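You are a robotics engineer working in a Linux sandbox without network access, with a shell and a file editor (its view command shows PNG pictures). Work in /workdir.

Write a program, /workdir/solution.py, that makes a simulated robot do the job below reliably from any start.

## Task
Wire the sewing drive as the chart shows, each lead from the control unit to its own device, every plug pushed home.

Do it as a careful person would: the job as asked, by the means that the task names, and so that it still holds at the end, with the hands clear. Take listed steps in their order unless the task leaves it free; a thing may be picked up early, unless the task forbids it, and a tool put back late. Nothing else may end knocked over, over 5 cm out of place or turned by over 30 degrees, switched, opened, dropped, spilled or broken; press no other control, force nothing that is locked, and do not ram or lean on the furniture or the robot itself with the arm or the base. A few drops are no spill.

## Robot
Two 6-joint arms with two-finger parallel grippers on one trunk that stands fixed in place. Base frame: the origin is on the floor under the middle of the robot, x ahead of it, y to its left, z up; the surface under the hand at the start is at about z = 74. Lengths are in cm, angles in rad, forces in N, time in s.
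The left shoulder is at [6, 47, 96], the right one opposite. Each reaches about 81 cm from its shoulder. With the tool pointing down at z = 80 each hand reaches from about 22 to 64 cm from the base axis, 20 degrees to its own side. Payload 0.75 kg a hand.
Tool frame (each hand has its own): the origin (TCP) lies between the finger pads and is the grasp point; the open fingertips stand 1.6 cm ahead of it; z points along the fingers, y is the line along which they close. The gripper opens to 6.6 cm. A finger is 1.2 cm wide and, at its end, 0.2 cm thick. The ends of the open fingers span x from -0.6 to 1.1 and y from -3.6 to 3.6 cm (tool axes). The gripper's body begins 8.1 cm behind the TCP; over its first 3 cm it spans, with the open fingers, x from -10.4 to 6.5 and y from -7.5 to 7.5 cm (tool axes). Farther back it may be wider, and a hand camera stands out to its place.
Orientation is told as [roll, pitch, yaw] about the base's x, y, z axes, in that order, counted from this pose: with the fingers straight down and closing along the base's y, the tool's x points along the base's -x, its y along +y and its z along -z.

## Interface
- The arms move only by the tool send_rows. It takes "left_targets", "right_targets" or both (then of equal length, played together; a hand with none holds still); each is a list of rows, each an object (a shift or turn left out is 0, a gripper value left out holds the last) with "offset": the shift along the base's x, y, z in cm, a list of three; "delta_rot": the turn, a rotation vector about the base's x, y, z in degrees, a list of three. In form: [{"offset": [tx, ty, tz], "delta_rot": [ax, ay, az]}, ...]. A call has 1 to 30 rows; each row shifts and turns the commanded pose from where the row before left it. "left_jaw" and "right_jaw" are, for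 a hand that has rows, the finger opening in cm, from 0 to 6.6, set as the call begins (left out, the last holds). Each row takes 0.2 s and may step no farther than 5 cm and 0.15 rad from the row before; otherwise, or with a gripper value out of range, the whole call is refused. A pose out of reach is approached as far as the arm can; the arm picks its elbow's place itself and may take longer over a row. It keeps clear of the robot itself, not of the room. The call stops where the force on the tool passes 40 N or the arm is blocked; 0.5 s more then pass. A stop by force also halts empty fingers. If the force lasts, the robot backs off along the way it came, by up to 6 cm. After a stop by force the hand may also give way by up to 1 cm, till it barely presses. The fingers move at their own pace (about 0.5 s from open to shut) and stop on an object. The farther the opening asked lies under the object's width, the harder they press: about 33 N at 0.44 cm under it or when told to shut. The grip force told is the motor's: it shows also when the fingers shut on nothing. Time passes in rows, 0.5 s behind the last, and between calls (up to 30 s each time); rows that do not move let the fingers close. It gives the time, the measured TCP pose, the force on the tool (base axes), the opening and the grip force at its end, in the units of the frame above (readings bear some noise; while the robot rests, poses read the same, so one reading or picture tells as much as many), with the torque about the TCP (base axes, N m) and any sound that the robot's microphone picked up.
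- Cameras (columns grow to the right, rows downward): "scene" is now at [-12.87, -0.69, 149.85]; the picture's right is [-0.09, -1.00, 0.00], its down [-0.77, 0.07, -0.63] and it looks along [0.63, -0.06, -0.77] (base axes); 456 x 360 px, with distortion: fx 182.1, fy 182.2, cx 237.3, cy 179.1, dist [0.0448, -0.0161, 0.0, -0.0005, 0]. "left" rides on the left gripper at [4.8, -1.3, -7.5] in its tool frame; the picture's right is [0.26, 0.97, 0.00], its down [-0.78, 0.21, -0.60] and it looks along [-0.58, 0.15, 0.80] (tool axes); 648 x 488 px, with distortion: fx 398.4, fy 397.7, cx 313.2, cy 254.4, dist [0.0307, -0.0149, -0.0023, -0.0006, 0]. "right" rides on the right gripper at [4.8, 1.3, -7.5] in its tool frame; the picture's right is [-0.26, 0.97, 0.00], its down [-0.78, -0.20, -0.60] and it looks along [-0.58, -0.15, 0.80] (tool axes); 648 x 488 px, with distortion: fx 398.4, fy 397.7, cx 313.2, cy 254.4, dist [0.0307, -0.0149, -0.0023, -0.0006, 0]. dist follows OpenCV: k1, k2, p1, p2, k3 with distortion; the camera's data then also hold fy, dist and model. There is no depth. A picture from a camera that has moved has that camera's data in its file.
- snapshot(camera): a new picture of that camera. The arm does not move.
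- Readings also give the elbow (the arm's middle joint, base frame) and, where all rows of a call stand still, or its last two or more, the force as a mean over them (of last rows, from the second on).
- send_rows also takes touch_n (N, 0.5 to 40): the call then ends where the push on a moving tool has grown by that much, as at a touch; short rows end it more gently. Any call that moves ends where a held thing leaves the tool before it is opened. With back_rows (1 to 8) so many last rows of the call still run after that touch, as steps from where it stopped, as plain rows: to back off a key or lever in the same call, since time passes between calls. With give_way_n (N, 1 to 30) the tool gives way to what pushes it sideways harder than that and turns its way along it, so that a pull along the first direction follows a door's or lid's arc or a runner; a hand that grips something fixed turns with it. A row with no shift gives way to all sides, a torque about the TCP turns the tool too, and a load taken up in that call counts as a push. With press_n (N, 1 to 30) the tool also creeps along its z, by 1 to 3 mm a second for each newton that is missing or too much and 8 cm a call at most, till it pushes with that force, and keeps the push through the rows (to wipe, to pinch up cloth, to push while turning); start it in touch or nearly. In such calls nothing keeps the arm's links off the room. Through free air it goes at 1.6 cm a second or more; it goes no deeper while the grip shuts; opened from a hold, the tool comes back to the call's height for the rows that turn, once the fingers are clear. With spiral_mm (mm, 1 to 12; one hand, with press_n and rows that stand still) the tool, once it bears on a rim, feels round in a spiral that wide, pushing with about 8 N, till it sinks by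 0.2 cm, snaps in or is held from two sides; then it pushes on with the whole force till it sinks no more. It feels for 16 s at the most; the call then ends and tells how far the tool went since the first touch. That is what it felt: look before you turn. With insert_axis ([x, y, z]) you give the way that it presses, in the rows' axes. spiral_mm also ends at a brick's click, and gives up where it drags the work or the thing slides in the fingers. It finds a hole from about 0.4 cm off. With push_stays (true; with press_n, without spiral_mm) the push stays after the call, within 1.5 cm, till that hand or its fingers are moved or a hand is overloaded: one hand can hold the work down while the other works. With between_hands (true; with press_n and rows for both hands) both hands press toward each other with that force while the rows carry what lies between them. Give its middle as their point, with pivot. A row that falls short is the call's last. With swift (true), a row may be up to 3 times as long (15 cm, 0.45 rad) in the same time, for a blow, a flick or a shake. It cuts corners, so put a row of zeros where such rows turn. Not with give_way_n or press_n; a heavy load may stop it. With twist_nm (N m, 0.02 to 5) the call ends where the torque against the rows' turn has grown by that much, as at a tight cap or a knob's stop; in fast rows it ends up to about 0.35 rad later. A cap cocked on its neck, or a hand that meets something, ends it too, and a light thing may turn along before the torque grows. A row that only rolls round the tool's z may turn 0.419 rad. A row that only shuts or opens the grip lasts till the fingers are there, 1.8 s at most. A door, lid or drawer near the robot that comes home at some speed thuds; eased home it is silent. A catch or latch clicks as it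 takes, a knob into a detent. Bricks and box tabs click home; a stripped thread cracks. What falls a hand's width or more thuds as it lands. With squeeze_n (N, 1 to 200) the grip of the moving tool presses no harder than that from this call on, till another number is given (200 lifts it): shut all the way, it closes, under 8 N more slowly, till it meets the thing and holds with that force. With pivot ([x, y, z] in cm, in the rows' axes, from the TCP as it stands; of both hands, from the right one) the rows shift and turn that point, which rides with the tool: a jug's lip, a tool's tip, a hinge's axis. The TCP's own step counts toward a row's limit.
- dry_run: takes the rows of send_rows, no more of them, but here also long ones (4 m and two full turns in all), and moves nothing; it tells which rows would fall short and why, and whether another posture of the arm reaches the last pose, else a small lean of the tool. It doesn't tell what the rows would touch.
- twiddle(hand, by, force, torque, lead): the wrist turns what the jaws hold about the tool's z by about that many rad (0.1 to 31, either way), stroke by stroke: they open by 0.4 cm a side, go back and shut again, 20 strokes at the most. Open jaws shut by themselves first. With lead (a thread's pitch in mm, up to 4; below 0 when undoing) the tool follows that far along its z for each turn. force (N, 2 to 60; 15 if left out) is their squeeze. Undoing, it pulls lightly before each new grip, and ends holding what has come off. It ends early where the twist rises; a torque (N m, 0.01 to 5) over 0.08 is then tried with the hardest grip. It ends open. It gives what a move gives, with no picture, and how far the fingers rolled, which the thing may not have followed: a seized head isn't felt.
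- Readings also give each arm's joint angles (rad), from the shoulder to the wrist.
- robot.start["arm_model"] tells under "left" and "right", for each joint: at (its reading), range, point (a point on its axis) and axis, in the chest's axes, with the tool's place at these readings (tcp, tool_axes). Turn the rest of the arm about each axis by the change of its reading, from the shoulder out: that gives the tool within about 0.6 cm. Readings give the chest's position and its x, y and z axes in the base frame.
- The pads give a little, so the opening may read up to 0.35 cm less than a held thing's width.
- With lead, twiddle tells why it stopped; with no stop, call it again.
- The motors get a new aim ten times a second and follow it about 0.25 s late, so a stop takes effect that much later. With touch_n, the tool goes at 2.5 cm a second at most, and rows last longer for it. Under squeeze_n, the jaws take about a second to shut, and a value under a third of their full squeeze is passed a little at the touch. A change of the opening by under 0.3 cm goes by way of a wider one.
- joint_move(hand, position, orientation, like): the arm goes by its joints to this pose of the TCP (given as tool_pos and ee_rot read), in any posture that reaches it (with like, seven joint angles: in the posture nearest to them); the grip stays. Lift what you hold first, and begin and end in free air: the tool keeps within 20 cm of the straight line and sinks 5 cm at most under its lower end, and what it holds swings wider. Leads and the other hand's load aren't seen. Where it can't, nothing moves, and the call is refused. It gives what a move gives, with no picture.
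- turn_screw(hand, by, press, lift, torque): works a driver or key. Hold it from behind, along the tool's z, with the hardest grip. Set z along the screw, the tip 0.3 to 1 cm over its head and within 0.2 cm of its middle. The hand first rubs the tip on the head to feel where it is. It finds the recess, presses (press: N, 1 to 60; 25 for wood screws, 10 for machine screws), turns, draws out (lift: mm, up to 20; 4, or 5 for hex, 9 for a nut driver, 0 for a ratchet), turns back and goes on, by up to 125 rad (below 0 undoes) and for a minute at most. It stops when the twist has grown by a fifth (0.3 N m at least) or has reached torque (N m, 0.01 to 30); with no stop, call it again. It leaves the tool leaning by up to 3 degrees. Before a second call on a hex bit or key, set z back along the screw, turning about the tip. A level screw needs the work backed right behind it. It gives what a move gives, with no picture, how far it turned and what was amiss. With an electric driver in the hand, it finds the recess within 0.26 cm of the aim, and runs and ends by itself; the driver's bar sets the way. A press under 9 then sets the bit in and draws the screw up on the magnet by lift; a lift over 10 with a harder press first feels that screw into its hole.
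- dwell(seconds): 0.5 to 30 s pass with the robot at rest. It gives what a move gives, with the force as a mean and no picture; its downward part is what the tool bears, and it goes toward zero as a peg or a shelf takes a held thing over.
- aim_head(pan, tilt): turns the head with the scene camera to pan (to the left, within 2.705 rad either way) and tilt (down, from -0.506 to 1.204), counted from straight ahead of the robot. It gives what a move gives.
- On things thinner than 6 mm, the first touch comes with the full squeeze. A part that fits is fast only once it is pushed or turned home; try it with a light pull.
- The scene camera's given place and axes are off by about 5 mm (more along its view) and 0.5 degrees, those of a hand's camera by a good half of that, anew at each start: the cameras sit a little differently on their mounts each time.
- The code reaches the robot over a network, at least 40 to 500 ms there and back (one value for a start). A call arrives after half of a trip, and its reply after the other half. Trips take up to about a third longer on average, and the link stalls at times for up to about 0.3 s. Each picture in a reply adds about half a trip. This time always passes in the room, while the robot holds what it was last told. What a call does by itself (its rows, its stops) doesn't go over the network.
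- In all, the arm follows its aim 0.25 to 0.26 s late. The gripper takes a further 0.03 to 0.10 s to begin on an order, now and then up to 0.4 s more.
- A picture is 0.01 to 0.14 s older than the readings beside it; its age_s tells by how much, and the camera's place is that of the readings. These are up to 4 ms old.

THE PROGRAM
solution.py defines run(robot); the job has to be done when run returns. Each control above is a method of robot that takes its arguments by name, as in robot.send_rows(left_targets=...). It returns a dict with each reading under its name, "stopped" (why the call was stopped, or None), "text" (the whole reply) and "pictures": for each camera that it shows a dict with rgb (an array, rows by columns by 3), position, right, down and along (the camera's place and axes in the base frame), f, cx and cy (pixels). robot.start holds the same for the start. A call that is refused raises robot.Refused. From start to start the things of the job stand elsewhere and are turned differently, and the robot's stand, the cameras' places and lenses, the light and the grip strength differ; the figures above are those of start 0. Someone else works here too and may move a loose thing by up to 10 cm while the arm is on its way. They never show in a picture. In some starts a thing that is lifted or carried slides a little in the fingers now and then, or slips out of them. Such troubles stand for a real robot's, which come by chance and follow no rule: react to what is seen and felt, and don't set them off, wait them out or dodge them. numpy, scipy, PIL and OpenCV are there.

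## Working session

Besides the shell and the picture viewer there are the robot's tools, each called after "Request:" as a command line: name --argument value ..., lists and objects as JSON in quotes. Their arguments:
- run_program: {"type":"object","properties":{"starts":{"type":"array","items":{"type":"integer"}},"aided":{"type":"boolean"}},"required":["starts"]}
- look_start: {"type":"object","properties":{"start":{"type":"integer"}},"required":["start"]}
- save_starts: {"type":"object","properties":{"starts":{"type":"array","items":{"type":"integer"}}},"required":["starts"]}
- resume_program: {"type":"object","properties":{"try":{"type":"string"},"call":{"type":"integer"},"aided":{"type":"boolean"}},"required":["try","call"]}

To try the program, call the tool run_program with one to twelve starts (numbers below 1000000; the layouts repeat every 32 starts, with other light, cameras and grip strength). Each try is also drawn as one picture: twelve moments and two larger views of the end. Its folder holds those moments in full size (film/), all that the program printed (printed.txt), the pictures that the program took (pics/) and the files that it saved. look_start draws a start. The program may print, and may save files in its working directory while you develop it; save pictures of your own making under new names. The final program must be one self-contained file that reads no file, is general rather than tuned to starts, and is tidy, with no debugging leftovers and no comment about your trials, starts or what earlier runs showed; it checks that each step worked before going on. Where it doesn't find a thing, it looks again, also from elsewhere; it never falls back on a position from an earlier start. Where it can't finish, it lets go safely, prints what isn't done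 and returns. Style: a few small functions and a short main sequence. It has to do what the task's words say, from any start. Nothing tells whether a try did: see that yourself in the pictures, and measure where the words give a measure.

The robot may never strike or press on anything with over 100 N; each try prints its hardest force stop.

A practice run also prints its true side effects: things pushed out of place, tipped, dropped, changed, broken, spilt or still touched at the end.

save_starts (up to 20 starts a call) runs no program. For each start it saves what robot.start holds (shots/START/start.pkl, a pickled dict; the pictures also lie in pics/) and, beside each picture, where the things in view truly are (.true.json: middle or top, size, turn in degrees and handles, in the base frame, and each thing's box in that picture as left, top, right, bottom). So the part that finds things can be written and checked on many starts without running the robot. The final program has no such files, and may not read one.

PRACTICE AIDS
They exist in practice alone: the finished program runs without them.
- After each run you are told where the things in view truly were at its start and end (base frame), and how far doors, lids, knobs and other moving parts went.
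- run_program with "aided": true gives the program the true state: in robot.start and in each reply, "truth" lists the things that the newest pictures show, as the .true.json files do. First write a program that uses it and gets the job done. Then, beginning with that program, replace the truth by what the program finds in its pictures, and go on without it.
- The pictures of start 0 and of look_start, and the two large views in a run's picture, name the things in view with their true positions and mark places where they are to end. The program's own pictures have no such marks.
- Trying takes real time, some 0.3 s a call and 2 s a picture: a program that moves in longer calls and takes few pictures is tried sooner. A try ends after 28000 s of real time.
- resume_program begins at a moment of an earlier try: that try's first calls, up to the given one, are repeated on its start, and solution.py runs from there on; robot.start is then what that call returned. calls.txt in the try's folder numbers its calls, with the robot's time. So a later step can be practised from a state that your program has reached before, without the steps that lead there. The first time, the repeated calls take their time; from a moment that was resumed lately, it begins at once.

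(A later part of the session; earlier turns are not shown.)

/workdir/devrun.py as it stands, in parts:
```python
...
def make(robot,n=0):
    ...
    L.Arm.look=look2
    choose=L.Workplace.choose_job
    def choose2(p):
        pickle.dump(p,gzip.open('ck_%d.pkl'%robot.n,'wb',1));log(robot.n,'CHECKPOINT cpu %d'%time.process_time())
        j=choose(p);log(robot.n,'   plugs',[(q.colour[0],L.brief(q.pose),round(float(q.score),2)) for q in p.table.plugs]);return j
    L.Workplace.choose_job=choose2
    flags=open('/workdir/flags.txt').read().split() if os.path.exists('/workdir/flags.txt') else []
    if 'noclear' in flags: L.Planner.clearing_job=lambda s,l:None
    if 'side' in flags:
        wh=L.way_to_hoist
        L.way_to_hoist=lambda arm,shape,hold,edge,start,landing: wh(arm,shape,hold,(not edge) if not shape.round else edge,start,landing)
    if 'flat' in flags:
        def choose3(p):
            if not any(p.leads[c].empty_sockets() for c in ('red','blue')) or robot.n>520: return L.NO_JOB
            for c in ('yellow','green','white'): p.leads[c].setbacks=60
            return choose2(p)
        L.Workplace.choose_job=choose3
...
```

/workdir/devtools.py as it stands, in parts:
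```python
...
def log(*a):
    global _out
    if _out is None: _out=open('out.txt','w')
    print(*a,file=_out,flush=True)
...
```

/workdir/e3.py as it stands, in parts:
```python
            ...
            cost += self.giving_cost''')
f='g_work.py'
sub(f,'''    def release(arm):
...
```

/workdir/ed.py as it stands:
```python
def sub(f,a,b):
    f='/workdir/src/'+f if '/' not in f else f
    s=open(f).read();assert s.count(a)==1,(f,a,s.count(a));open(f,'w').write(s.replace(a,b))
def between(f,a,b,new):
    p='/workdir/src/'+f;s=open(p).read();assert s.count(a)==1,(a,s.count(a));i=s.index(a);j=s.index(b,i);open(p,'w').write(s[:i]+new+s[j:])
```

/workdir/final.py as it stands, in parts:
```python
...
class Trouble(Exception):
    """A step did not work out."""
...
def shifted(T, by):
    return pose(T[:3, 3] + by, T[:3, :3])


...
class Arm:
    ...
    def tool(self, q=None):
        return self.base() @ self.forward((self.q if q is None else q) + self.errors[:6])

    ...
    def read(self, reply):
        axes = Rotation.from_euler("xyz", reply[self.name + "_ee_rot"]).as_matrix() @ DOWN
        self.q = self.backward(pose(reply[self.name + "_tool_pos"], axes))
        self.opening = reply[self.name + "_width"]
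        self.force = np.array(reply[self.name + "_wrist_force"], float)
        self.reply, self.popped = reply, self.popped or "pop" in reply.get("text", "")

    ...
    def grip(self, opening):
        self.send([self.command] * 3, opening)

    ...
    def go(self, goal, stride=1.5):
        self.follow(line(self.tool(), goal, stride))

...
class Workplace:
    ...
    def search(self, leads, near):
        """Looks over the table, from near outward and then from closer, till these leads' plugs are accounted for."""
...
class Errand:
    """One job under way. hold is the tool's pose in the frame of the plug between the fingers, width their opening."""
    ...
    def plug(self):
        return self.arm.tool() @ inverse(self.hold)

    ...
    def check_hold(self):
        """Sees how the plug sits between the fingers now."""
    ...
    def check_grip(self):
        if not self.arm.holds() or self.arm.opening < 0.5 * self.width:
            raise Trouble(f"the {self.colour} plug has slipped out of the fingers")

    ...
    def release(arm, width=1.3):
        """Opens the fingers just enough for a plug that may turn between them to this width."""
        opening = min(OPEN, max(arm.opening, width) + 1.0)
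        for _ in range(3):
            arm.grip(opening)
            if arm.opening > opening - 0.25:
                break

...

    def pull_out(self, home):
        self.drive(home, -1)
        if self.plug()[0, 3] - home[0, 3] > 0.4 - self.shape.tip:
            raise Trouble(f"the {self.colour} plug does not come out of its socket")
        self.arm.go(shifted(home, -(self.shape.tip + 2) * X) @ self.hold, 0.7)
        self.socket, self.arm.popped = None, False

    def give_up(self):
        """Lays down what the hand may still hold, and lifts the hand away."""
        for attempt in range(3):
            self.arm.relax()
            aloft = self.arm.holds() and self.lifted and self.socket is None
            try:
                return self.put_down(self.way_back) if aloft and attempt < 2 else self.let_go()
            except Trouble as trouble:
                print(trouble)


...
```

```bash
cd /workdir; python - <<'E'
import glob,re
for f in sorted(glob.glob('runs/0*/out.txt')):
    L=open(f).read().split('\n')
    for i,l in enumerate(L):
        m=re.search(r' JOB .* from \((\S+) (\S+) (\S+) yaw',l)
        if m and float(m[3])>2.5:
            print(f[5:-8],re.sub(' +',' ',l)[:170])
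            last=None
            for k in L[i+1:i+80]:
                if 'CHECKPOINT' in k: break
                if re.search(r' (push|pull) ',k): last=k;continue
                if last: print('      ',re.sub(' +',' ',last)[:120]);last=None
                if re.search('TROUBLE|HOME|TEXT|hover fit',k): print('      ',re.sub(' +',' ',k)[:100])
E
```

```text
015_start0 376 JOB right green cost 15.3 grasp 10.8 0.35 pitch 20 lean 0.0 from (-2.4 -4.1 3.2 yaw 0) to -4.20
       378 hover fit 0.63 [ 0.02 -0. 0.07 4.85 0.4 -0.37] vs truth [-0.02 0.08 0.07] pitch 1.9 yaw -0.6
       384 TROUBLE the right arm fell short: stopped in row 4 (right hand): the force on the tool passed it
015_start0 392 JOB right green cost 19.7 grasp 15.3 -0.10 pitch 10 lean -0.0 from (-2.5 -4.2 3.2 yaw 0) to -4.20
       394 hover fit 0.51 [ 0.02 -0.01 0.07 -0.6 0.07 -0.34] vs truth [0.04 0.04 0.08] pitch 1.5 yaw -0.5
       421 push 13.00 [-0.94 0.14 -0.19 -1.31 -0.33 -0.78] [4.3 5.3 2.2] stopped in row 1 (right hand): the force on the tool p
       443 push 13.00 [ 0.1 0.04 -0.07 -0.81 -0.9 -0.14] [-29.2 -17.8 4.5] None True
       447 HOME green -4.20
015_start1 397 JOB left yellow cost 11.4 grasp 7.1 -0.10 pitch 20 lean -0.0 from (-1.8 8.4 3.1 yaw 0) to 8.40
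       399 hover fit 0.93 [ 0.05 -0.02 0.14 -3.53 -0.97 -0.26] vs truth [ 0.08 -0.02 0.02] pitch -0.5 yaw -
       405 TROUBLE the left arm fell short: stopped in row 4 (left hand): the force on the tool passed its 
       409 HOME yellow 8.40
015_start5 400 JOB left yellow cost 10.3 grasp 7.3 -0.10 pitch 35 lean -0.0 from (-2.0 8.4 3.2 yaw 0) to 8.40
       402 hover fit 0.75 [-0.2 -0.02 0.19 1.81 1.12 -0.23] vs truth [-0.19 -0.04 0.16] pitch 0.7 yaw -0.4
       408 TROUBLE the left arm fell short: stopped in row 4 (left hand): the force on the tool passed its 
015_start5 416 JOB left yellow cost 12.5 grasp 9.4 -0.55 pitch 28 lean 0.0 from (-2.2 8.5 3.1 yaw 0) to 8.40
       418 hover fit 0.91 [-0.07 -0.01 0.2 2.92 0.62 -0.44] vs truth [0. 0.03 0.08] pitch 0.5 yaw 0.2
       424 TROUBLE the left arm fell short: stopped in row 4 (left hand): the force on the tool passed its 
015_start5 432 JOB left yellow cost 14.7 grasp 11.7 0.35 pitch 40 lean 0.0 from (-2.4 8.5 3.1 yaw 0) to 8.40
       434 hover fit 0.97 [ 0.01 0.01 0.08 0.42 0.92 -0.18] vs truth [ 0.05 -0.06 0.02] pitch -0.3 yaw 0.1
       440 TROUBLE the left arm fell short: stopped in row 4 (left hand): the force on the tool passed its 
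015_start5 448 JOB left yellow cost 17.7 grasp 14.1 -0.95 pitch 20 lean 0.0 from (-2.5 8.5 3.2 yaw 0) to 8.40
       450 hover fit 0.96 [ 0.03 0.04 0.02 0.88 -0.15 0.13] vs truth [ 0.02 -0.02 -0.03] pitch -0.7 yaw 0.4
       476 push 13.00 [-1.04 -0.26 -0.31 0.9 0.73 0.93] [ 4.2 -4.9 2.6] stopped in row 1 (left hand): the force on the tool pas
       499 push 13.00 [ 0.16 -0.13 -0.2 0.73 -0.93 -0.49] [-28.5 17.2 3. ] None True
       503 HOME yellow 8.40
015_start5 686 JOB right green cost 12.1 grasp 7.3 -0.10 pitch 35 lean 0.0 from (-1.9 -4.2 3.2 yaw 0) to -4.20
       688 hover fit 0.66 [-0.03 0.03 0.03 2.27 2.01 0.15] vs truth [ 0.04 -0.03 -0.01] pitch 1.5 yaw 0.2
       719 push 13.00 [-0.26 0.05 -0.14 -1.4 -0.59 0.05] [1. 0.4 2. ] stopped in row 1 (right hand): the force on the tool pass
       745 push 19.00 [-0.17 0.04 -0.06 -0.45 -1.11 -0.03] [0.7 0.6 2.3] stopped in row 1 (right hand): the force on the tool p
       747 TROUBLE the right arm fell short: stopped in row 5 (right hand): the force on the tool passed it
015_start5 755 JOB right green cost 14.4 grasp 9.4 -0.55 pitch 28 lean -0.0 from (-2.4 -4.2 3.2 yaw 0) to -4.20
       757 hover fit 0.83 [ 0.08 0. -0.01 -2.7 -0.67 -0.05] vs truth [ 0.08 0.01 -0.02] pitch -1.0 yaw 0.5
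       763 TROUBLE the right arm fell short: stopped in row 4 (right hand): the force on the tool passed it
015_start5 771 JOB right green cost 16.6 grasp 11.7 0.35 pitch 40 lean -0.0 from (-2.4 -4.2 3.1 yaw 0) to -4.20
       773 hover fit 0.92 [ 0.07 -0.04 0.05 -3.62 -0.6 -0.44] vs truth [ 0.14 0. -0.01] pitch -0.9 yaw 0.0
       804 push 16.00 [-0.06 0.05 -0.12 -1.8 -1.2 -0.79] [0.8 5.3 2.4] stopped in row 1 (right hand): the force on the tool pas
       806 TROUBLE the right arm fell short: stopped in row 6 (right hand): the force on the tool passed it
015_start5 814 JOB right green cost 19.6 grasp 14.1 -0.95 pitch 20 lean 0.0 from (-3.2 -4.2 3.1 yaw 0) to -4.20
       816 hover fit 0.91 [ 0.06 0.03 -0.08 -3.34 -1.34 -0.31] vs truth [ 0.09 -0.04 -0.05] pitch -2.8 yaw 
       841 push 10.00 [-0.87 0.19 -0.2 -0.52 0.9 -0.59] [4.9 4.6 2.5] stopped in row 1 (right hand): the force on the tool pass
       862 push 10.00 [-1.08 0.22 -0.26 -1.38 0.06 -0.93] [5.7 5.9 3.9] stopped in row 1 (right hand): the force on the tool pa
       888 push 19.00 [-0.51 0.15 -0.36 -0.2 -0.39 -0.3 ] [-4.5 -0.2 1.9] None False
       890 TROUBLE the right arm fell short: something holds it back
       894 TROUBLE outside the right arm fell short: something holds it back
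015_start5 956 JOB right green cost 18.7 grasp 18.3 -0.10 pitch 35 lean -0.0 from (-2.0 -4.2 3.2 yaw 0) to -4.20
       958 hover fit 0.90 [ 0.02 -0.03 0.02 -3.32 -0.54 -0.29] vs truth [ 0.08 -0.01 -0.01] pitch -0.3 yaw 
       964 TROUBLE the right arm fell short: stopped in row 4 (right hand): the force on the tool passed it
015_start5 972 JOB right green cost 20.9 grasp 20.4 -0.55 pitch 28 lean -0.0 from (-2.4 -4.2 3.2 yaw 0) to -4.20
       974 hover fit 0.91 [ 0.1 -0.04 0.05 -0.49 -0.16 -0.26] vs truth [ 0.06 -0.01 0. ] pitch -0.3 yaw 0.1
       1004 push 13.00 [-0.01 0.07 -0.06 -0.48 -0.66 -0.93] [2.5 3.2 2.9] stopped in row 1 (right hand): the force on the tool 
       1006 TROUBLE the right arm fell short: stopped in row 5 (right hand): the force on the tool passed i
015_start5 1014 JOB right green cost 23.1 grasp 22.7 0.35 pitch 40 lean -0.0 from (-2.5 -4.2 3.1 yaw 0) to -4.20
       1016 hover fit 0.86 [ 0.03 0. 0.03 -0.3 0.16 -0.27] vs truth [ 0.07 -0.01 -0.02] pitch -0.0 yaw 0.2
       1048 push 16.00 [-0.01 0.08 -0.03 -1.38 -0.38 -0.98] [0.6 0.1 1.7] stopped in row 1 (right hand): the force on the tool 
       1072 push 16.00 [-0.19 0.05 -0.11 -1.49 -1.11 -0.31] [1.9 1.5 0.6] stopped in row 1 (right hand): the force on the tool 
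       1096 push 16.00 [ 0.2 -0.04 -0.2 -1.4 0.23 0.85] [-25.2 -15.3 2.6] None True
       1100 HOME green -4.20
015_start8 321 JOB left yellow cost 10.6 grasp 10.6 -0.10 pitch 0 lean -0.0 from (-2.3 37.1 3.1 yaw 0) to 37.00
       323 hover fit 0.34 [ 0.03 -0.08 0.01 -1.47 -0.79 0.67] vs truth [ 0.44 -0.01 -0.14] pitch -1.2 yaw 0
       323 TROUBLE the yellow plug is no longer where it was seen
015_start8 331 JOB left yellow cost 12.8 grasp 12.4 0.35 pitch 10 lean -0.0 from (-2.7 37.1 2.9 yaw 0) to 37.00
       333 hover fit 0.33 [ 0.53 -0.07 0.05 0.49 -0.99 -0.89] vs truth [ 0.52 -0.01 -0.21] pitch -2.2 yaw -
       333 TROUBLE the yellow plug is no longer where it was seen
015_start8 341 JOB left yellow cost 16.3 grasp 16.3 -0.55 pitch 0 lean -0.0 from (-2.3 37.0 3.0 yaw 1) to 37.00
       343 hover fit 0.32 [-0.35 -0.03 -0.03 -3.24 -0.55 0.43] vs truth [ 0.06 0.03 -0.2 ] pitch -1.1 yaw 0
       343 TROUBLE the yellow plug is no longer where it was seen
015_start8 351 JOB left yellow cost 19.7 grasp 19.3 -0.10 pitch 10 lean -0.0 from (-2.3 37.0 3.1 yaw 0) to 37.00
       353 hover fit 0.37 [-0.33 -0.06 -0.04 -4.29 -0.43 0.19] vs truth [ 0.08 -0.02 -0.16] pitch -1.0 yaw 
       380 push 10.00 [-0.05 -0.05 -0.04 1.14 1. 0.83] [-27. 6.7 3.3] None True
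       384 HOME yellow 37.00
015_start8 764 JOB left red cost 6.5 grasp 6.3 -0.10 pitch 35 lean 0.0 from (-1.9 4.5 3.2 yaw -6) to 4.20
       766 hover fit 0.86 [-0.1 -0.02 0.04 -0.7 1.18 0.15] vs truth [-0.14 0.05 -0.01] pitch -1.5 yaw 0.8
       788 push 7.00 [-0.11 0.04 0.03 0.63 -0.02 0.21] [-25.1 19.2 6.4] None True
       792 HOME red 4.20
021_start0 395 JOB left red cost 6.0 grasp 2.4 -0.55 pitch 40 lean 0.0 from (-1.5 4.2 3.2 yaw 0) spot (-10.0 38.0 0.7 yaw 91) to 4.20
       397 hover fit 0.88 [-0.16 0.06 0.06 0.79 -0.33 -1.83] vs truth [-0.11 -0.04 0.06] pitch -0.3 yaw 0.2
       411 pull 9.33 [-0.65 0.14 0.34 -0.73 0.56 0.43] [ 7.3 6.8 -2.4] None False
       412 TEXT heard: pop
       412 pull 9.06 [-5.07 -2.96 0.21 -1.06 1.2 -3.58] [ 4. -10.7 -1.7] None False
       439 push 10.51 [-0.99 -0.27 0.03 0.39 -0.3 -0.84] [-12.3 1.8 0.4] None False
       442 pull 2.00 [-2.29 -0.38 -0.35 0.44 0.23 -0.87] [ 8.2 -17.9 -9.7] None False
       464 push 13.69 [-0.13 -0.13 -0.03 0.37 -0.63 -0.75] [-22.5 17.4 0.1] None True
       469 HOME red 4.20 PEEK done [ 9. -18. -8.] r(-10.3 22.5 1.0 y59 t92) r(-1.6 4.2 3.2 y0 t90)
021_start0 505 JOB left red cost 5.9 grasp 2.4 -0.55 pitch 40 lean 0.0 from (-1.5 4.2 3.2 yaw 0) spot (-10.0 38.0 0.7 yaw 91) to 4.20
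       507 hover fit 0.92 [-0.12 0.02 0.09 0.59 0.31 -0. ] vs truth [-0.07 -0.08 0.09] pitch 0.3 yaw -0.0
       520 pull 8.18 [-0.43 0.05 0.02 -1.28 0.7 0.7 ] [11.1 -4.3 -4.6] None False
       521 TEXT heard: pop
       521 pull 9.95 [-2.76 -1.35 -0.1 -1.1 1.52 -0.71] [-2.4 7.6 -0.3] None False
       552 push 10.33 [ 0.03 -0.14 0.02 -0.06 -0.55 -0.41] [-11. -2. 1.5] None True
       557 HOME red 4.20 PEEK done [ 8. -18. -8.] r(-8.3 27.9 0.7 y133 t90) r(-1.6 4.2 3.2 y0 t89)
021_start1 475 JOB left yellow cost 0.1 grasp 0.1 -0.10 pitch 20 lean 0.0 from (-2.7 8.4 3.0 yaw 0) spot False to 8.40
       477 hover fit 0.98 [ 0. 0.03 0.19 -1.11 -0.98 -0.41] vs truth [ 0. 0.03 -0.03] pitch -1.3 yaw 0.2
       496 push 8.71 [-0.05 0.08 -0.03 0.07 -0.65 -0.43] [-19.6 11.2 2.8] None True
       501 HOME yellow 8.40 PEEK done [ 10. -10. -6.] y(-0.6 8.4 3.2 y-1 t90) y(-11.5 35.1 0.7 y63 t90)
021_start1 752 JOB right green cost 1.8 grasp 0.1 -0.10 pitch 28 lean -0.0 from (-1.6 -4.2 3.2 yaw 0) spot False to -4.20
       754 hover fit 0.78 [ 0.04 0.03 -0.01 -5.75 -2.33 -0.51] vs truth [ 0.03 0.03 -0.03] pitch -1.9 yaw 0
       769 push 16.60 [ 0.01 0.16 -0.02 -0.48 -0.22 0.05] [-23.2 -5.2 3.6] None False
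       770 TEXT stopped in row 1 (right hand): the arm was blocked; the commanded pose is now the measured 
       770 push 18.85 [-0.01 0.1 0.03 -0.74 -0.55 0.21] [-5. -9. 1.1] stopped False
       771 TEXT stopped in row 4 (right hand): the force on the tool passed its limit at 40 N (the readings
       771 push 15.85 [ 0.03 0.15 0.01 -1.44 -0.45 -0.37] [ 6.7 12. 2.5] stopped False
       772 TEXT stopped in row 3 (right hand): the force on the tool passed its limit at 40 N (the readings
       772 push 12.85 [ 0.03 0.16 0.02 -1.79 -0.29 -0.69] [4.2 6. 2.5] stopped False
       773 TEXT stopped in row 3 (right hand): the force on the tool passed its limit at 40 N (the readings
       773 push 9.85 [ 0.03 0.16 0.02 -2.26 0.04 -0.84] [1.4 5.8 2.2] stopped False
       788 pull 24.22 [-0.27 0.05 -0.02 -0.37 3.17 -1.65] [10.4 9.6 -1.4] None False
       789 TEXT stopped in row 3 (right hand): the force on the tool passed its limit at 41 N (the readings
       789 TROUBLE the green plug does not come out of its socket
021_start1 798 JOB left green cost 3.5 grasp 1.7 -0.55 pitch 35 lean 0.0 from (-1.5 -4.2 3.2 yaw 0) spot False to -4.20
       803 hover fit 0.92 [-0.06 -0.01 0.07 -4.3 0.39 -0.49] vs truth [-0.04 0.01 0.04] pitch 0.7 yaw -0.6
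       817 push 18.57 [ 0.05 0.08 -0.07 0.58 -0.48 -0.04] [-30.4 15.7 4.5] None False
       818 TEXT stopped in row 1 (left hand): the arm was blocked; the commanded pose is now the measured o
       819 push 17.90 [ 0.04 0.1 -0.01 1.21 -0.47 -0.34] [-28.8 18.9 -1.3] None False
       820 TEXT stopped in row 1 (left hand): the arm was blocked; the commanded pose is now the measured o
       824 push 24.12 [ 0.03 0.06 -0.05 1.42 -1.13 -0.72] [ 7.4 -21.7 -4.4] None False
       825 TEXT stopped in row 3 (left hand): the arm was blocked; the commanded pose is now the measured o
       835 pull 12.87 [-1.54 -0.2 -0.14 -0.67 2.94 1.68] [13.3 -4. -3.2] None False
       836 TEXT heard: pop
       836 pull 9.87 [-3.35 -0.7 -0.28 -0.74 3.82 1.41] [ 11.9 -15.2 -6.4] None False
       869 push 7.85 [ 0.03 -0. -0.16 0.18 -0.06 -0.14] [-19.8 18. 3.9] None True
       874 HOME green -4.20 PEEK done [ 10. -15. -7.] g(-0.5 -4.2 3.2 y0 t91) g(-0.5 -30.5 3.2 y0 t90)
021_start6 805 JOB right white cost 0.9 grasp 0.1 -0.10 pitch 28 lean 0.0 from (-1.5 -8.4 3.2 yaw 0) spot (-12.0 -40.0 0.8 yaw -95) to -8.40
       807 hover fit 0.82 [-0.06 0.16 0.03 1.38 -0.44 -3.52] vs truth [0.01 0.07 0.03] pitch -0.4 yaw 0.5
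       817 pull 2.00 [-0.63 -0.03 -0.01 0.24 -0.92 -0.2 ] [11.7 10.5 -4.6] None False
       818 TEXT heard: pop
       818 pull 2.00 [-1.45 0.32 -0.12 0.2 0.43 0.58] [ 6.4 7.2 -5.5] None False
       821 TEXT heard: pop
       847 push 3.17 [-0.02 0.03 0.04 -0.56 -0.04 0.06] [-23.7 -16.4 3.9] None True
       852 HOME white -8.40 PEEK done [ 6. 5. -6.] w(-19.5 -41.4 0.7 y-71 t90) w(-1.6 -8.4 3.3 y0 t87)
021_start6 903 JOB right white cost 0.9 grasp 0.1 -0.10 pitch 28 lean 0.0 from (-1.5 -8.4 3.2 yaw 0) spot (-12.0 -40.0 0.8 yaw -95) to -8.40
       905 hover fit 0.96 [-0.03 0.01 0.06 -0.28 1.58 -0.17] vs truth [ 0.05 0.01 -0.04] pitch 4.6 yaw -0.2
       916 pull 4.21 [-0.26 -0.01 0.04 -0.01 -0.4 0.18] [18.4 13.2 -5.7] None False
       917 TEXT heard: pop
       918 pull 2.44 [-2.23 0.68 -0.55 -0.37 0.74 0.97] [10.1 11.9 -7. ] None False
       921 TEXT heard: pop
       944 push 8.72 [-0.96 0.06 -0.01 -0.46 0.23 -0.42] [-2.9 5.3 8.1] None False
       945 TEXT stopped in row 1 (right hand): the force on the tool passed its limit at 40 N (the readings
       945 push 10.52 [-1.03 0.1 0.02 -0.46 0.35 -0.36] [10.8 9.5 0.1] stopped False
       946 TEXT stopped in row 2 (right hand): the force on the tool passed its limit at 40 N (the readings
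       951 push 9.93 [-0.81 0.46 0.39 -0.19 0.12 0.17] [ 1.3 11.9 4.7] None False
       954 pull 2.00 [-1.21 0.48 0.67 0.35 0.39 0.51] [22.6 18.2 -5.2] None False
       956 TROUBLE the white plug sits too awkwardly in the fingers
021_start6 1127 JOB right white cost 3.2 grasp 2.4 -0.55 pitch 20 lean 0.0 from (-1.5 -8.4 3.2 yaw 0) spot (-12.0 -40.0 0.8 yaw -95) to -8.40
       1129 hover fit 0.79 [-0.08 0.03 0.13 5.38 0.6 0.65] vs truth [-0.31 0.21 0.13] pitch -0.4 yaw -0.7
       1143 pull 7.83 [-0.28 0. 0.31 0.44 -0.32 -0.15] [19.2 8.9 -5.6] None False
       1144 TEXT heard: pop
       1144 pull 9.80 [-3.05 2.18 -0.02 0.47 1.56 1.59] [ 6.5 7.4 -2.2] None False
       1147 TEXT heard: pop
       1172 push 7.42 [-0. 0.12 0.03 -0.15 -0.23 0.02] [-5.2 1.9 2.3] None True
       1177 HOME white -8.40 PEEK done [ 2. 2. -7.] w(-1.9 -8.1 3.2 y-180 t89) w(-15.9 -37.2 0.7 y-155 t90)
021_start6 1246 JOB right white cost 3.2 grasp 2.4 -0.55 pitch 20 lean 0.0 from (-1.5 -8.4 3.2 yaw 0) spot (-12.0 -40.0 0.8 yaw -95) to -8.40
       1248 hover fit 0.92 [-0.01 0.06 0.05 -0.56 0.01 -0.96] vs truth [-0.38 0.27 0.06] pitch -1.0 yaw -0.
       1258 pull 2.06 [-0.28 -0.09 -0.02 0.08 -1.27 0.77] [19.8 16.1 -6.8] None False
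       1259 TEXT heard: pop
       1260 pull 2.00 [-1.91 0.1 -0.52 -0.48 0.42 0.88] [11.2 11.2 -7.4] None False
       1263 TEXT heard: pop
       1289 push 4.82 [-0.05 0.05 -0.01 -0.5 -0. -0.34] [-21.4 -14.6 3.7] None True
       1294 HOME white -8.40 PEEK done [12. 12. -6.] w(-2.0 -8.1 3.2 y-180 t89) w(-7.0 -35.8 0.7 y-15 t90)
021_start7 205 JOB right blue cost 8.2 grasp 1.8 -0.55 pitch 40 lean 0.0 from (-1.5 0.0 3.2 yaw 0) spot (-12.0 -32.0 0.7 yaw -95) to 0.00
< truncated lines 161-426 >
...78 TEXT heard: pop
       279 pull 2.00 [-1.51 0.26 0.12 0.13 -0.06 0.43] [ 8.9 6.7 -9.3] None False
       312 push 9.66 [ 0.02 -0.04 0.01 -0.95 -0.41 0.6 ] [-21.9 -17.5 3.5] None True
       317 HOME blue 0.00 PEEK done [11. 17. -8.] b(-1.4 0.0 3.2 y-180 t90) b(-18.3 -31.9 1.0 y59 t90)
026_start14 292 JOB right green cost 0.1 grasp 0.1 -0.10 pitch 20 lean 0.0 from (-1.7 -4.2 3.2 yaw 0) spot False landing False to -4.20
       295 hover fit 0.79 [-0.02 0.02 0.06 4.11 0.62 0.13] roll 0 vs truth [0.18 0.59 0.06] pitch 1.0 yaw 1
       314 push 13.33 [ 0.74 -0.01 -0.06 -1.08 -0.65 0.63] [-27.2 -15.5 2.2] None False
       328 pull 4.00 [-1.47 0.11 0.03 0.42 0.3 -0.97] [11. 8.8 -6.4] None False
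       329 TEXT heard: pop
       331 pull 2.00 [-3.54 0.71 0.2 0.42 0.43 -0.13] [ 8.3 12.3 -5.8] None False
       364 push 9.74 [ 0.01 -0. 0.11 -0.51 -0.71 0.69] [-13.3 -4. 0.7] None True
       369 HOME green -4.20 PEEK done [ 9. 11. -5.] g(-13.9 17.5 0.7 y61 t90) g(-0.7 -4.8 3.2 y1 t89)
026_start15 1022 JOB left red cost 30.0 grasp 5.9 -0.10 pitch 20 lean 0.0 from (-1.5 22.5 3.2 yaw 0) spot False landing (-19.0 40.0 0.7 yaw 91) to 22.50
       1026 hover fit 0.92 [-0.26 -0.64 -0.05 0.61 -0.07 19.36] roll 0 vs truth [ 0.01 0.04 -0.04] pitch -1
       1034 pull 2.00 [-0.49 -0.31 -0.23 -0.4 -1.41 11.01] [ 14.5 -14.2 -6.8] None False
       1035 TEXT heard: pop
       1035 pull 2.00 [-1.48 -0.13 -0.41 0.18 0.95 0.09] [ 11.3 -14. -6.1] None False
       1063 push 9.24 [ 0.01 -0.03 -0.06 0.3 -0.98 -0.21] [-13.7 4.8 1.4] None True
       1068 HOME red 22.50 PEEK done [ 11. -13. -5.] r(-1.6 22.5 3.1 y0 t92) r(-20.7 23.3 1.0 y51 t90)
026_start15 1116 JOB left red cost 26.0 grasp 1.3 -0.10 pitch 20 lean 0.0 from (-1.5 22.5 3.2 yaw 0) spot False landing (-10.0 48.0 0.7 yaw 63) to 22.50
       1120 hover fit 0.82 [-0.01 -0.03 -0.05 -0.48 -1.79 -0.02] roll 0 vs truth [ 0.04 -0.03 -0.04] pitch 
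       1133 pull 9.80 [-0.34 0.03 0.05 -0.54 0.44 0.89] [14.4 -3.8 -4.8] None False
       1134 TEXT heard: pop
       1134 pull 8.72 [-2.72 -1.79 -0.2 -0.52 1.55 -0.99] [ 7.4 -10.1 -3.4] None False
       1162 push 10.91 [-0.06 -0.02 -0.06 0.26 -0.4 -0.47] [-20.3 11.9 0.3] None True
       1167 HOME red 22.50 PEEK done [ 11. -12. -6.] r(-1.6 22.5 3.1 y0 t92) r(-10.1 41.1 0.7 y22 t90)
026_start15 1282 JOB left red cost 33.4 grasp 6.4 -0.10 pitch 20 lean 0.0 from (-1.5 22.5 3.2 yaw 0) spot False landing (-19.0 40.0 0.7 yaw 91) to 22.50
       1286 hover fit 0.00 [ 0. 0. -0. 0. 0. 0.] roll 0 vs truth [ 4.57 11.72 -1.87] pitch 33.5 yaw -5.0
       1286 TROUBLE the red plug is no longer where it was seen
027_start34 307 JOB left blue cost 0.3 grasp 0.3 -0.10 pitch 35 lean 0.0 from (-1.5 0.0 3.2 yaw 0) spot (-12.0 0.0 0.7 yaw 29) landing False to None
       311 hover fit 0.88 [-0.05 0.03 0.08 -0.39 1.74 -0.16] roll 0 vs truth [-0. 0.03 0.08] pitch 2.7 yaw 
       325 pull 11.70 [-0.51 0. 0.07 -1.16 0.51 0.36] [ 19.2 -10. -5.1] None False
       326 TEXT heard: pop
       326 pull 12.60 [-4.56 -2.95 -0.42 -1.06 1.89 -2.89] [ 5.4 -12.9 -3.6] None False
027_start34 439 JOB left red cost 0.1 grasp 0.1 -0.10 pitch 20 lean 0.0 from (-1.5 4.2 3.2 yaw 0) spot (-9.0 6.2 0.7 yaw -90) landing False to None
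       442 hover fit 0.87 [-0.09 0.07 0.11 0.45 1.04 -1.38] roll 0 vs truth [-0.06 0.03 0.11] pitch 1.0 yaw
       453 pull 6.07 [-0.45 0.08 0.16 0.11 0.29 -0.18] [ 1.9 3.7 -3.9] None False
       454 TEXT heard: pop
       454 pull 5.07 [-2.28 -1.5 0.1 -0.16 1.13 -1.46] [ 9.8 -13.1 -4.2] None False
027_start37 173 JOB right blue cost 0.4 grasp 0.4 -0.10 pitch 35 lean 0.0 from (-1.5 0.0 3.2 yaw 0) spot (-10.5 -2.0 0.7 yaw 90) landing False to None
       176 hover fit 0.88 [-0.14 -0.01 0.07 -0.11 0.95 0.15] roll 0 vs truth [0.39 0.01 0.07] pitch 2.0 yaw
       189 pull 10.71 [-0.88 0.12 0.04 0.49 0.19 -0.7 ] [14.5 9.9 -1.2] None False
       190 TEXT heard: pop
       190 pull 7.71 [-3.68 2.01 -0.31 0.19 1.12 1.79] [ 6.9 12.6 -2.5] None False
027_start37 735 JOB right blue cost 0.1 grasp 0.1 -0.10 pitch 20 lean 0.0 from (-1.5 -20.0 3.2 yaw 0) spot (-10.5 -20.0 0.7 yaw -59) landing False to None
       738 hover fit 0.91 [-0.07 0.03 -0.01 -1.77 1.09 -0.21] roll -1 vs truth [ 0.22 -0.03 -0.01] pitch 1.
       746 pull 2.00 [-0.42 -0.07 -0.04 0.48 -0.28 0.08] [ 22.7 12.3 -10.3] None False
       747 TEXT heard: pop
       748 pull 2.00 [-2.12 -0.07 -0.39 -0.33 0.82 0.06] [12.8 7.3 -7.5] None False
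027_start46 365 JOB right red cost 0.1 grasp 0.1 -0.10 pitch 20 lean 0.0 from (-1.5 4.2 3.2 yaw 0) spot (-12.0 0.2 0.7 yaw -90) landing False to None
       370 hover fit 0.88 [-0.08 0.07 0.08 0.08 0.17 -1.17] roll 0 vs truth [-0.11 -0.64 0.08] pitch 0.2 ya
       382 pull 6.69 [-0.43 -0.06 0.03 0.46 0.23 0.59] [16.9 13.5 -5.2] None False
       383 TEXT heard: pop
       383 pull 7.38 [-3.35 1.52 -0.29 0.08 1.66 2.15] [ 3. 5.7 -1.4] None False
027_start46 958 JOB left red cost 8.5 grasp 8.5 -0.95 pitch 20 lean 0.0 crossed from (-1.5 22.5 3.2 yaw 0) spot (-9.0 32.5 0.7 yaw 59) landing False to None
       961 hover fit 0.89 [-0.07 -0.02 -0.01 -0.06 -1.54 -0.13] roll 0 vs truth [ 0.19 -0.55 -0.01] pitch -
       972 pull 4.59 [-0.29 0.14 -0.01 0.49 -0.48 -0.65] [16.2 -6.8 -7.9] None False
       973 TEXT heard: pop
       973 pull 6.63 [-1.18 -0.3 -0.05 0.26 0.49 -0.13] [ 7.4 -5.1 -4.7] None False
027_start46 1053 JOB right red cost 0.1 grasp 0.1 -0.10 pitch 20 lean 0.0 from (-1.5 4.2 3.2 yaw 0) spot (-16.5 2.2 0.7 yaw -90) landing False to None
       1058 hover fit 0.89 [-0.1 0.03 0.11 0.12 0.29 -0.37] roll 0 vs truth [-0.1 -0.6 0.11] pitch -0.7 yaw
       1069 pull 7.92 [-0.29 -0.01 0.07 0.86 0.49 -0.43] [14.2 8.7 -7.2] None False
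       1070 TEXT heard: pop
       1070 pull 9.88 [-4.09 2.39 -0.2 1.3 1.96 2.31] [ 5.4 11.2 -4.9] None False
030_start75 736 JOB left blue cost 19.7 grasp 0.1 -0.10 pitch 28 lean 0.0 from (-1.5 0.0 3.2 yaw 0) spot False landing (-14.5 32.0 0.7 yaw 71) to 0.00
       740 hover fit 0.89 [-0.13 0.01 0.09 0.38 0.62 0.23] roll 0 vs truth [-0.85 0.48 0.09] pitch 0.6 yaw 
       753 pull 8.87 [-0.93 -0.06 0. -0.12 0.05 0.4 ] [14.8 -7.1 -3.2] None False
       754 TEXT heard: pop
       754 pull 5.87 [-2.73 -1.34 -0.24 0.02 0.79 -1.4 ] [ 8.5 -11. -4.1] None False
       780 push 7.72 [-0.17 0.03 0.08 -0.3 -0.13 0.47] [-12.9 3.8 2.4] None True
       785 HOME blue 0.00 PEEK done [ 12. -13. -6.] b(-0.6 -0.5 3.2 y0 t90) b(-14.7 24.6 1.1 y114 t84)
031_start110 676 JOB right red cost 2.0 grasp 1.4 -0.95 pitch 40 lean 0.0 from (-1.7 4.6 3.2 yaw -11) roll -1 spot False landing False to 4.20
       679 hover fit 0.89 [-0.16 0.06 0.12 1.37 0.02 -0.61] roll 0 vs truth [-0.2 0.59 0.12] pitch 2.1 yaw 
       686 push 2.00 [-0.42 0.39 -0.71 0.43 0.09 -8.1 ] [-0.7 8.7 -0.1] None False
       691 pull 4.50 [-0.54 -0.04 0.03 0.36 -0.15 0.19] [12.4 11. -5.8] None False
       692 TEXT heard: pop
       692 pull 6.96 [-2.22 0.93 -0.19 0.88 0.65 0.89] [ 5.5 9.9 -4.8] None False
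       710 push 8.98 [-1.16 0.14 -0.08 -0.19 0.13 -0.04] [-15.7 -9.5 3.2] None False
       713 pull 2.00 [-2.41 0.24 -0.57 -0.76 0.64 0.02] [ 8.7 14.5 -6.5] None False
       734 push 12.70 [-0.31 0.05 0.27 -0.19 -0.86 0.33] [-20.6 -12.3 4.5] None True
       739 HOME red 4.20 PEEK done [ 8. 13. -7.] r(-1.3 21.9 3.2 y-1 t90) r(-1.7 3.5 3.2 y2 t89)
031_start97 731 JOB right white cost 3.8 grasp 3.8 0.35 pitch 40 lean 0.0 from (-2.1 -8.4 3.0 yaw -1) spot False landing False to -8.40
       734 hover fit 0.59 [-0.02 -0. -0.08 0.51 -2.21 0.6 ] roll 0 vs truth [-0.02 0.02 -0.02] pitch -10.6 
       752 push 15.35 [ 0.07 -0.03 -0.29 -1.03 -0.72 0.43] [-22.5 -6.4 2.6] None False
       757 HOME white -8.40 PEEK done [ 8. 12. -6.] w(-1.6 -8.4 3.0 y1 t95) w(-1.6 -39.4 3.2 y-3 t91)
031_start97 774 JOB left yellow cost 3.6 grasp 3.6 -0.10 pitch 20 lean 0.0 from (-1.9 8.3 3.1 yaw 0) spot False landing False to 8.40
       777 hover fit 0.79 [ 0.05 0.08 0.05 -0.22 -1.89 -0.81] roll 0 vs truth [ 0.09 0.02 -0.07] pitch -2.4
       793 push 14.79 [ 0.2 0.01 -0.09 0.61 0.09 -1. ] [-32.4 17.3 3.5] None False
       798 HOME yellow 8.40 PEEK done [ 10. -11. -6.] y(-0.5 8.4 3.2 y0 t90) y(-0.5 37.0 3.2 y179 t90)
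034_start51 679 JOB right yellow cost 9.8 grasp 2.0 -0.55 pitch 40 lean 0.0 from (-3.1 8.4 3.2 yaw -1) spot False landing False to 8.40
       682 hover fit 0.72 [-0.18 0.11 0.12 -2.06 0.44 0.6 ] roll 0 vs truth [ 2.99 -0.23 0.24] pitch 1.6 ya
       706 push 10.40 [ 0.03 0.13 -0.01 -1.14 -1.81 0.96] [-23.2 -13. 1.9] None True
       711 HOME yellow 8.40 PEEK done [16. 18. -6.] y(0.2 8.3 3.2 y178 t89) y(-17.9 30.0 0.7 y77 t90)
035_start147 596 JOB right white cost 0.8 grasp 0.1 -0.10 pitch 20 lean 0.0 from (-1.5 -8.4 3.2 yaw 0) spot False landing (-17.0 -32.0 0.8 yaw -80) to -8.40
       599 hover fit 0.19 [ 0.45 0.31 0.05 -0.75 -0.58 -0.76] roll 0 vs truth [ -0.75 -48.93 62.57] pitch 0
       599 TROUBLE the white plug is no longer where it was seen
036_start168 389 JOB left blue cost 18.1 grasp 0.4 -0.10 pitch 35 lean 0.0 from (-1.5 0.0 3.2 yaw 0) spot False landing (-17.0 10.0 0.7 yaw 100) to 0.00
       393 hover fit 0.89 [-0.06 0.02 0.05 -0.65 0.74 -0.31] roll 0 vs truth [-0.01 0.02 0.05] pitch 0.7 ya
       406 pull 7.93 [-1.09 -0.04 0.02 -0.23 0.53 0.46] [13.2 -9.2 -1.3] None False
       407 TEXT heard: pop
       407 pull 4.93 [-3.23 -1.07 -0.69 0.42 1.12 -1.49] [ 9.8 -15. -5.9] None False
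       442 push 10.73 [-0.1 0.05 -0.01 0.73 -0.68 -0.7 ] [-21.4 13.8 1.4] None True
       447 HOME blue 0.00 PEEK done [ 13. -16. -7.] b(-1.4 0.0 3.2 y0 t91) b(-15.9 7.8 1.5 y109 t69)
036_start169 333 JOB right blue cost 3.8 grasp 0.6 -0.55 pitch 10 lean 0.0 from (-1.5 0.0 3.2 yaw 0) spot False landing (-12.0 6.0 0.7 yaw 96) to -20.00
       336 hover fit 0.92 [-0.12 -0.02 0.05 0.71 0.28 0.82] roll 0 vs truth [-0.07 -0.02 0.05] pitch 0.3 ya
       347 pull 6.45 [-0.75 -0. -0. 0.3 0.44 -0.79] [13.6 7.1 -2.6] None False
       348 TEXT heard: pop
       348 pull 3.45 [-2.3 0.77 -0.39 0.04 1.42 0.37] [10. 11.2 -5.3] None False
       382 push 6.73 [-0.01 0.06 -0.05 0.03 -0.46 0.5 ] [-20.6 -4.7 4. ] None True
       387 HOME blue -20.00 PEEK done [-0. -0. -8.] b(-1.4 -20.0 3.1 y0 t92) b(-12.9 10.3 0.9 y-104 t90)
036_start171 670 JOB left blue cost 19.1 grasp 0.9 -0.10 pitch 28 lean 0.0 from (-1.5 0.0 3.2 yaw 0) spot False landing (-19.0 18.0 0.7 yaw 90) to 0.00
       673 hover fit 0.80 [-0. -0.01 0. 0.19 -0.39 -0.37] roll 0 vs truth [-0.73 0.45 0. ] pitch -0.4 yaw 0
       688 pull 2.49 [-0.84 -0.01 0.05 -0.03 0.35 0.32] [ 14.2 -13.1 -5.2] None False
       689 TEXT heard: pop
       690 pull 2.00 [-2.02 -0.58 -0.25 0.13 0.46 -0.39] [ 11.1 -13.6 -7.5] None False
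       724 push 4.86 [-0.24 -0.01 0.01 0.35 -0.48 -0.18] [-20.4 14.7 4.3] None True
       729 HOME blue 0.00 PEEK done [ 12. -13. -7.] b(-23.0 13.7 0.7 y-62 t90) b(-0.7 -0.5 3.1 y0 t91)
036_start175 361 JOB right red cost 11.0 grasp 0.1 -0.10 pitch 20 lean 0.0 from (-1.5 4.2 3.2 yaw 0) spot False landing (-17.0 14.0 0.7 yaw 100) to 4.20
       366 hover fit 0.92 [-0.09 0.07 0.06 0.23 0.86 -0.77] roll 0 vs truth [-0.04 0.07 0.06] pitch 0.9 yaw
       376 pull 6.01 [-0.24 -0.01 0.11 0.21 -0.22 0.12] [17.5 11. -4.8] None False
       377 TEXT heard: pop
       377 pull 7.76 [-1.12 0.24 0.08 0.02 0.8 0.14] [10.2 7.9 -4.8] None False
       412 push 7.11 [-0.04 0.02 -0.05 -0.48 -0.34 0.49] [-21.5 -13.8 3.2] None True
       417 HOME red 4.20 PEEK done [10. 11. -7.] r(-17.3 7.8 1.6 y149 t52) r(-1.6 4.2 3.1 y1 t93)
       422 TROUBLE reversed green (-18.7 4.2 0.8 yaw -120) 0.00 1.00
036_start194 706 JOB right blue cost 16.6 grasp 0.6 -0.55 pitch 10 lean 0.0 from (-1.5 -20.0 3.2 yaw 0) spot False landing (-12.0 -48.0 0.7 yaw -67) to -20.00
       710 hover fit 0.84 [-0.14 0.04 -0.01 0.84 0.28 0.09] roll 0 vs truth [ 0.01 0.04 -0.01] pitch 0.3 ya
       721 pull 6.95 [-0.69 -0.01 0.06 0.11 0.48 -0.56] [12.9 4.4 -3.4] None False
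       722 TEXT heard: pop
       723 pull 2.00 [-1.83 0.62 -0.09 0.17 0.54 0.07] [13.7 10.3 -6.8] None False
       755 push 4.72 [-0.18 0.1 -0.05 -0.05 -0.3 -0.12] [-20.1 -9.8 3.6] None True
       760 HOME blue -20.00 PEEK done [12. 8. -6.] b(-1.5 -20.0 3.1 y0 t92) b(-22.2 -42.4 1.0 y38 t90)
036_start211 744 JOB right red cost 24.5 grasp 4.1 0.35 pitch 40 lean 0.0 from (-1.5 4.2 3.2 yaw 0) spot False landing (-19.0 -10.0 0.7 yaw -96) to 4.20
       748 hover fit 0.90 [-0.23 -0.01 0.14 -0.46 0.71 0.89] roll 0 vs truth [-0.83 0.18 0.14] pitch 0.7 ya
       759 pull 9.79 [-0.43 -0.12 0.14 -0.73 0.31 1.34] [19.9 10. -5.6] None False
       760 TEXT heard: pop
       761 pull 6.52 [-2.92 1.41 -0.77 -0.61 1.62 2.17] [12.9 15.4 -7.7] None False
       772 TROUBLE the right arm fell short: something holds it back
037_start211 740 JOB right red cost 20.7 grasp 0.5 -0.10 pitch 40 lean 0.0 from (-1.5 4.2 3.2 yaw 0) spot False landing (-19.0 -10.0 0.7 yaw -96) to 4.20
       743 hover fit 0.90 [-0.29 -0.03 0.15 -0.57 0.76 0.73] roll 0 vs truth [-0.88 0.16 0.15] pitch 0.8 ya
       750 pull 2.00 [-0.32 -0.09 0.1 -0.14 -0.48 1.6 ] [14.7 8.2 -7.3] None False
       751 pull 3.33 [-0.39 -0.11 0.1 -0.18 -0.37 1.57] [12.5 5. -8.2] None False
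       752 pull 4.05 [-0.44 -0.11 0.11 0.04 -0.34 1.12] [14.9 7.3 -7.8] None False
       753 TEXT heard: pop
       753 pull 5.30 [-2.36 1.6 -0.01 -0.06 0.5 1.75] [-3.6 -2.3 -2. ] None False
       779 push 2.00 [-0.76 -0.01 0.05 -0.12 -0.1 0. ] [-13.4 -13.7 4.4] None False
       780 push 2.00 [-0.64 0.1 0.06 -0.12 -0.01 -0.16] [-18.1 -15.6 5. ] None False
       781 push 2.00 [-0.59 0.11 0.05 -0.12 -0.01 -0.39] [-20.1 -16.9 6.6] None False
       782 push 3.42 [-0.53 0.06 0.03 -0.12 0.09 -0.28] [-12.6 -8.2 5.5] None False
       783 push 4.38 [-0.48 0.08 0.03 0.01 -0.02 -0.28] [-12.6 -6.6 4.5] None False
       784 push 5.64 [-0.46 0.1 0.03 -0.12 -0.03 -0.16] [-18.2 -12.3 5. ] None False
       785 push 7.60 [-0.43 0.1 0.02 -0.3 -0.15 -0.02] [-16.2 -7.4 3. ] None False
       786 push 9.33 [-0.37 0.12 0.01 -0.21 -0.3 -0.06] [-14.4 -2.6 2.3] None False
       787 push 10.32 [-0.2 0.07 -0. -0.34 -0.44 0.33] [-17.8 -7.3 1.6] None False
       788 push 8.52 [-0.08 0.09 0.01 -0.43 -0.67 0.38] [-22.9 -14.7 2.9] None True
       795 HOME red 4.20 PEEK done [-13. -15. -1.] r(-1.0 4.1 3.2 y0 t91) r(-16.6 -12.3 1.1 y-99 t86)
038_start209 665 JOB right red cost 21.5 grasp 2.2 0.35 pitch 40 lean 0.0 from (-1.5 4.2 3.2 yaw 0) spot False landing (-17.0 -6.0 0.7 yaw -99) to 4.20
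       668 hover fit 0.91 [-0.09 0.01 0.07 0.25 0.31 -0.38] roll 0 vs truth [-0.18 0.34 0.07] pitch -0.7 ya
       681 pull 8.96 [-0.67 0.13 0.1 0.74 0.56 -0.14] [15. 11.2 -2.2] None False
       682 TEXT heard: pop
       682 pull 5.96 [-2.96 1.68 -0.34 0.46 0.87 1.78] [ 8. 14.2 -4.5] None False
       716 push 5.98 [-0.16 -0.03 0.08 -0.3 0.14 0. ] [-21.3 -20.1 5.2] None True
       721 HOME red 4.20 PEEK done [12. 16. -8.] r(-1.4 3.9 3.2 y0 t89) r(-19.8 -6.4 0.7 y-133 t90)
```

```bash
cd /workdir; python - <<'E'
from ed import *
between('g_work.py','    def pull_out(self, home):','    def give_up(self):','''    def pull_out(self, home):
        """Draws the plug out of its socket, and makes sure that the fingers have not slid off it instead."""
        def sticks():
            return self.plug()[0, 3] - home[0, 3] > 0.4 - self.shape.tip

        self.drive(home, -1)
        self.check_grip()
        if not sticks():
            self.arm.go(shifted(home, -(self.shape.tip + 2) * X) @ self.hold, 0.7)
            self.check_grip()
            self.check_hold()
        if sticks():
            raise Trouble(f"the {self.colour} plug does not come out of its socket")
        self.socket, self.arm.popped = None, False

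''')
sub('/workdir/devrun.py',"    if 'side' in flags:",'''    if 'jam' in flags:
        drive=L.Errand.drive;jammed=set()
        def drive2(e,home,way):
            if way>0 and e.shape.tip>2 and e.lead.home and e.colour not in jammed:
                jammed.add(e.colour);e.fault=len(jammed);log(robot.n,'TROUBLE injected: push cut short')
                drive(e,L.shifted(home,-1.6*L.X),1);e.latched=False;return False
            if way<0 and getattr(e,'fault',0)==1:
                e.fault=0;log(robot.n,'TROUBLE injected: fingers off')
                e.release(e.arm);e.arm.go(L.shifted(e.arm.tool(),(-3.2,0,1.6)),0.8);e.arm.grip(0);return False
            return drive(e,home,way)
        L.Errand.drive=drive2
    if 'side' in flags:''')
E
cat flags.txt 2>/dev/null; echo jam > flags.txt; python build.py; diff final.py final_v12.py; cp stub.py solution.py; df -h /workdir | tail -1
```

```text
1995 lines, longest 120
1904,1907d1903
<         """Draws the plug out of its socket, and makes sure that the fingers have not slid off it instead."""
<         def sticks():
<             return self.plug()[0, 3] - home[0, 3] > 0.4 - self.shape.tip
< 
1909,1914c1905
<         self.check_grip()
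<         if not sticks():
<             self.arm.go(shifted(home, -(self.shape.tip + 2) * X) @ self.hold, 0.7)
<             self.check_grip()
<             self.check_hold()
<         if sticks():
---
>         if self.plug()[0, 3] - home[0, 3] > 0.4 - self.shape.tip:
1915a1907
>         self.arm.go(shifted(home, -(self.shape.tip + 2) * X) @ self.hold, 0.7)
/dev/vda        252G   11G   71G  14% /
```

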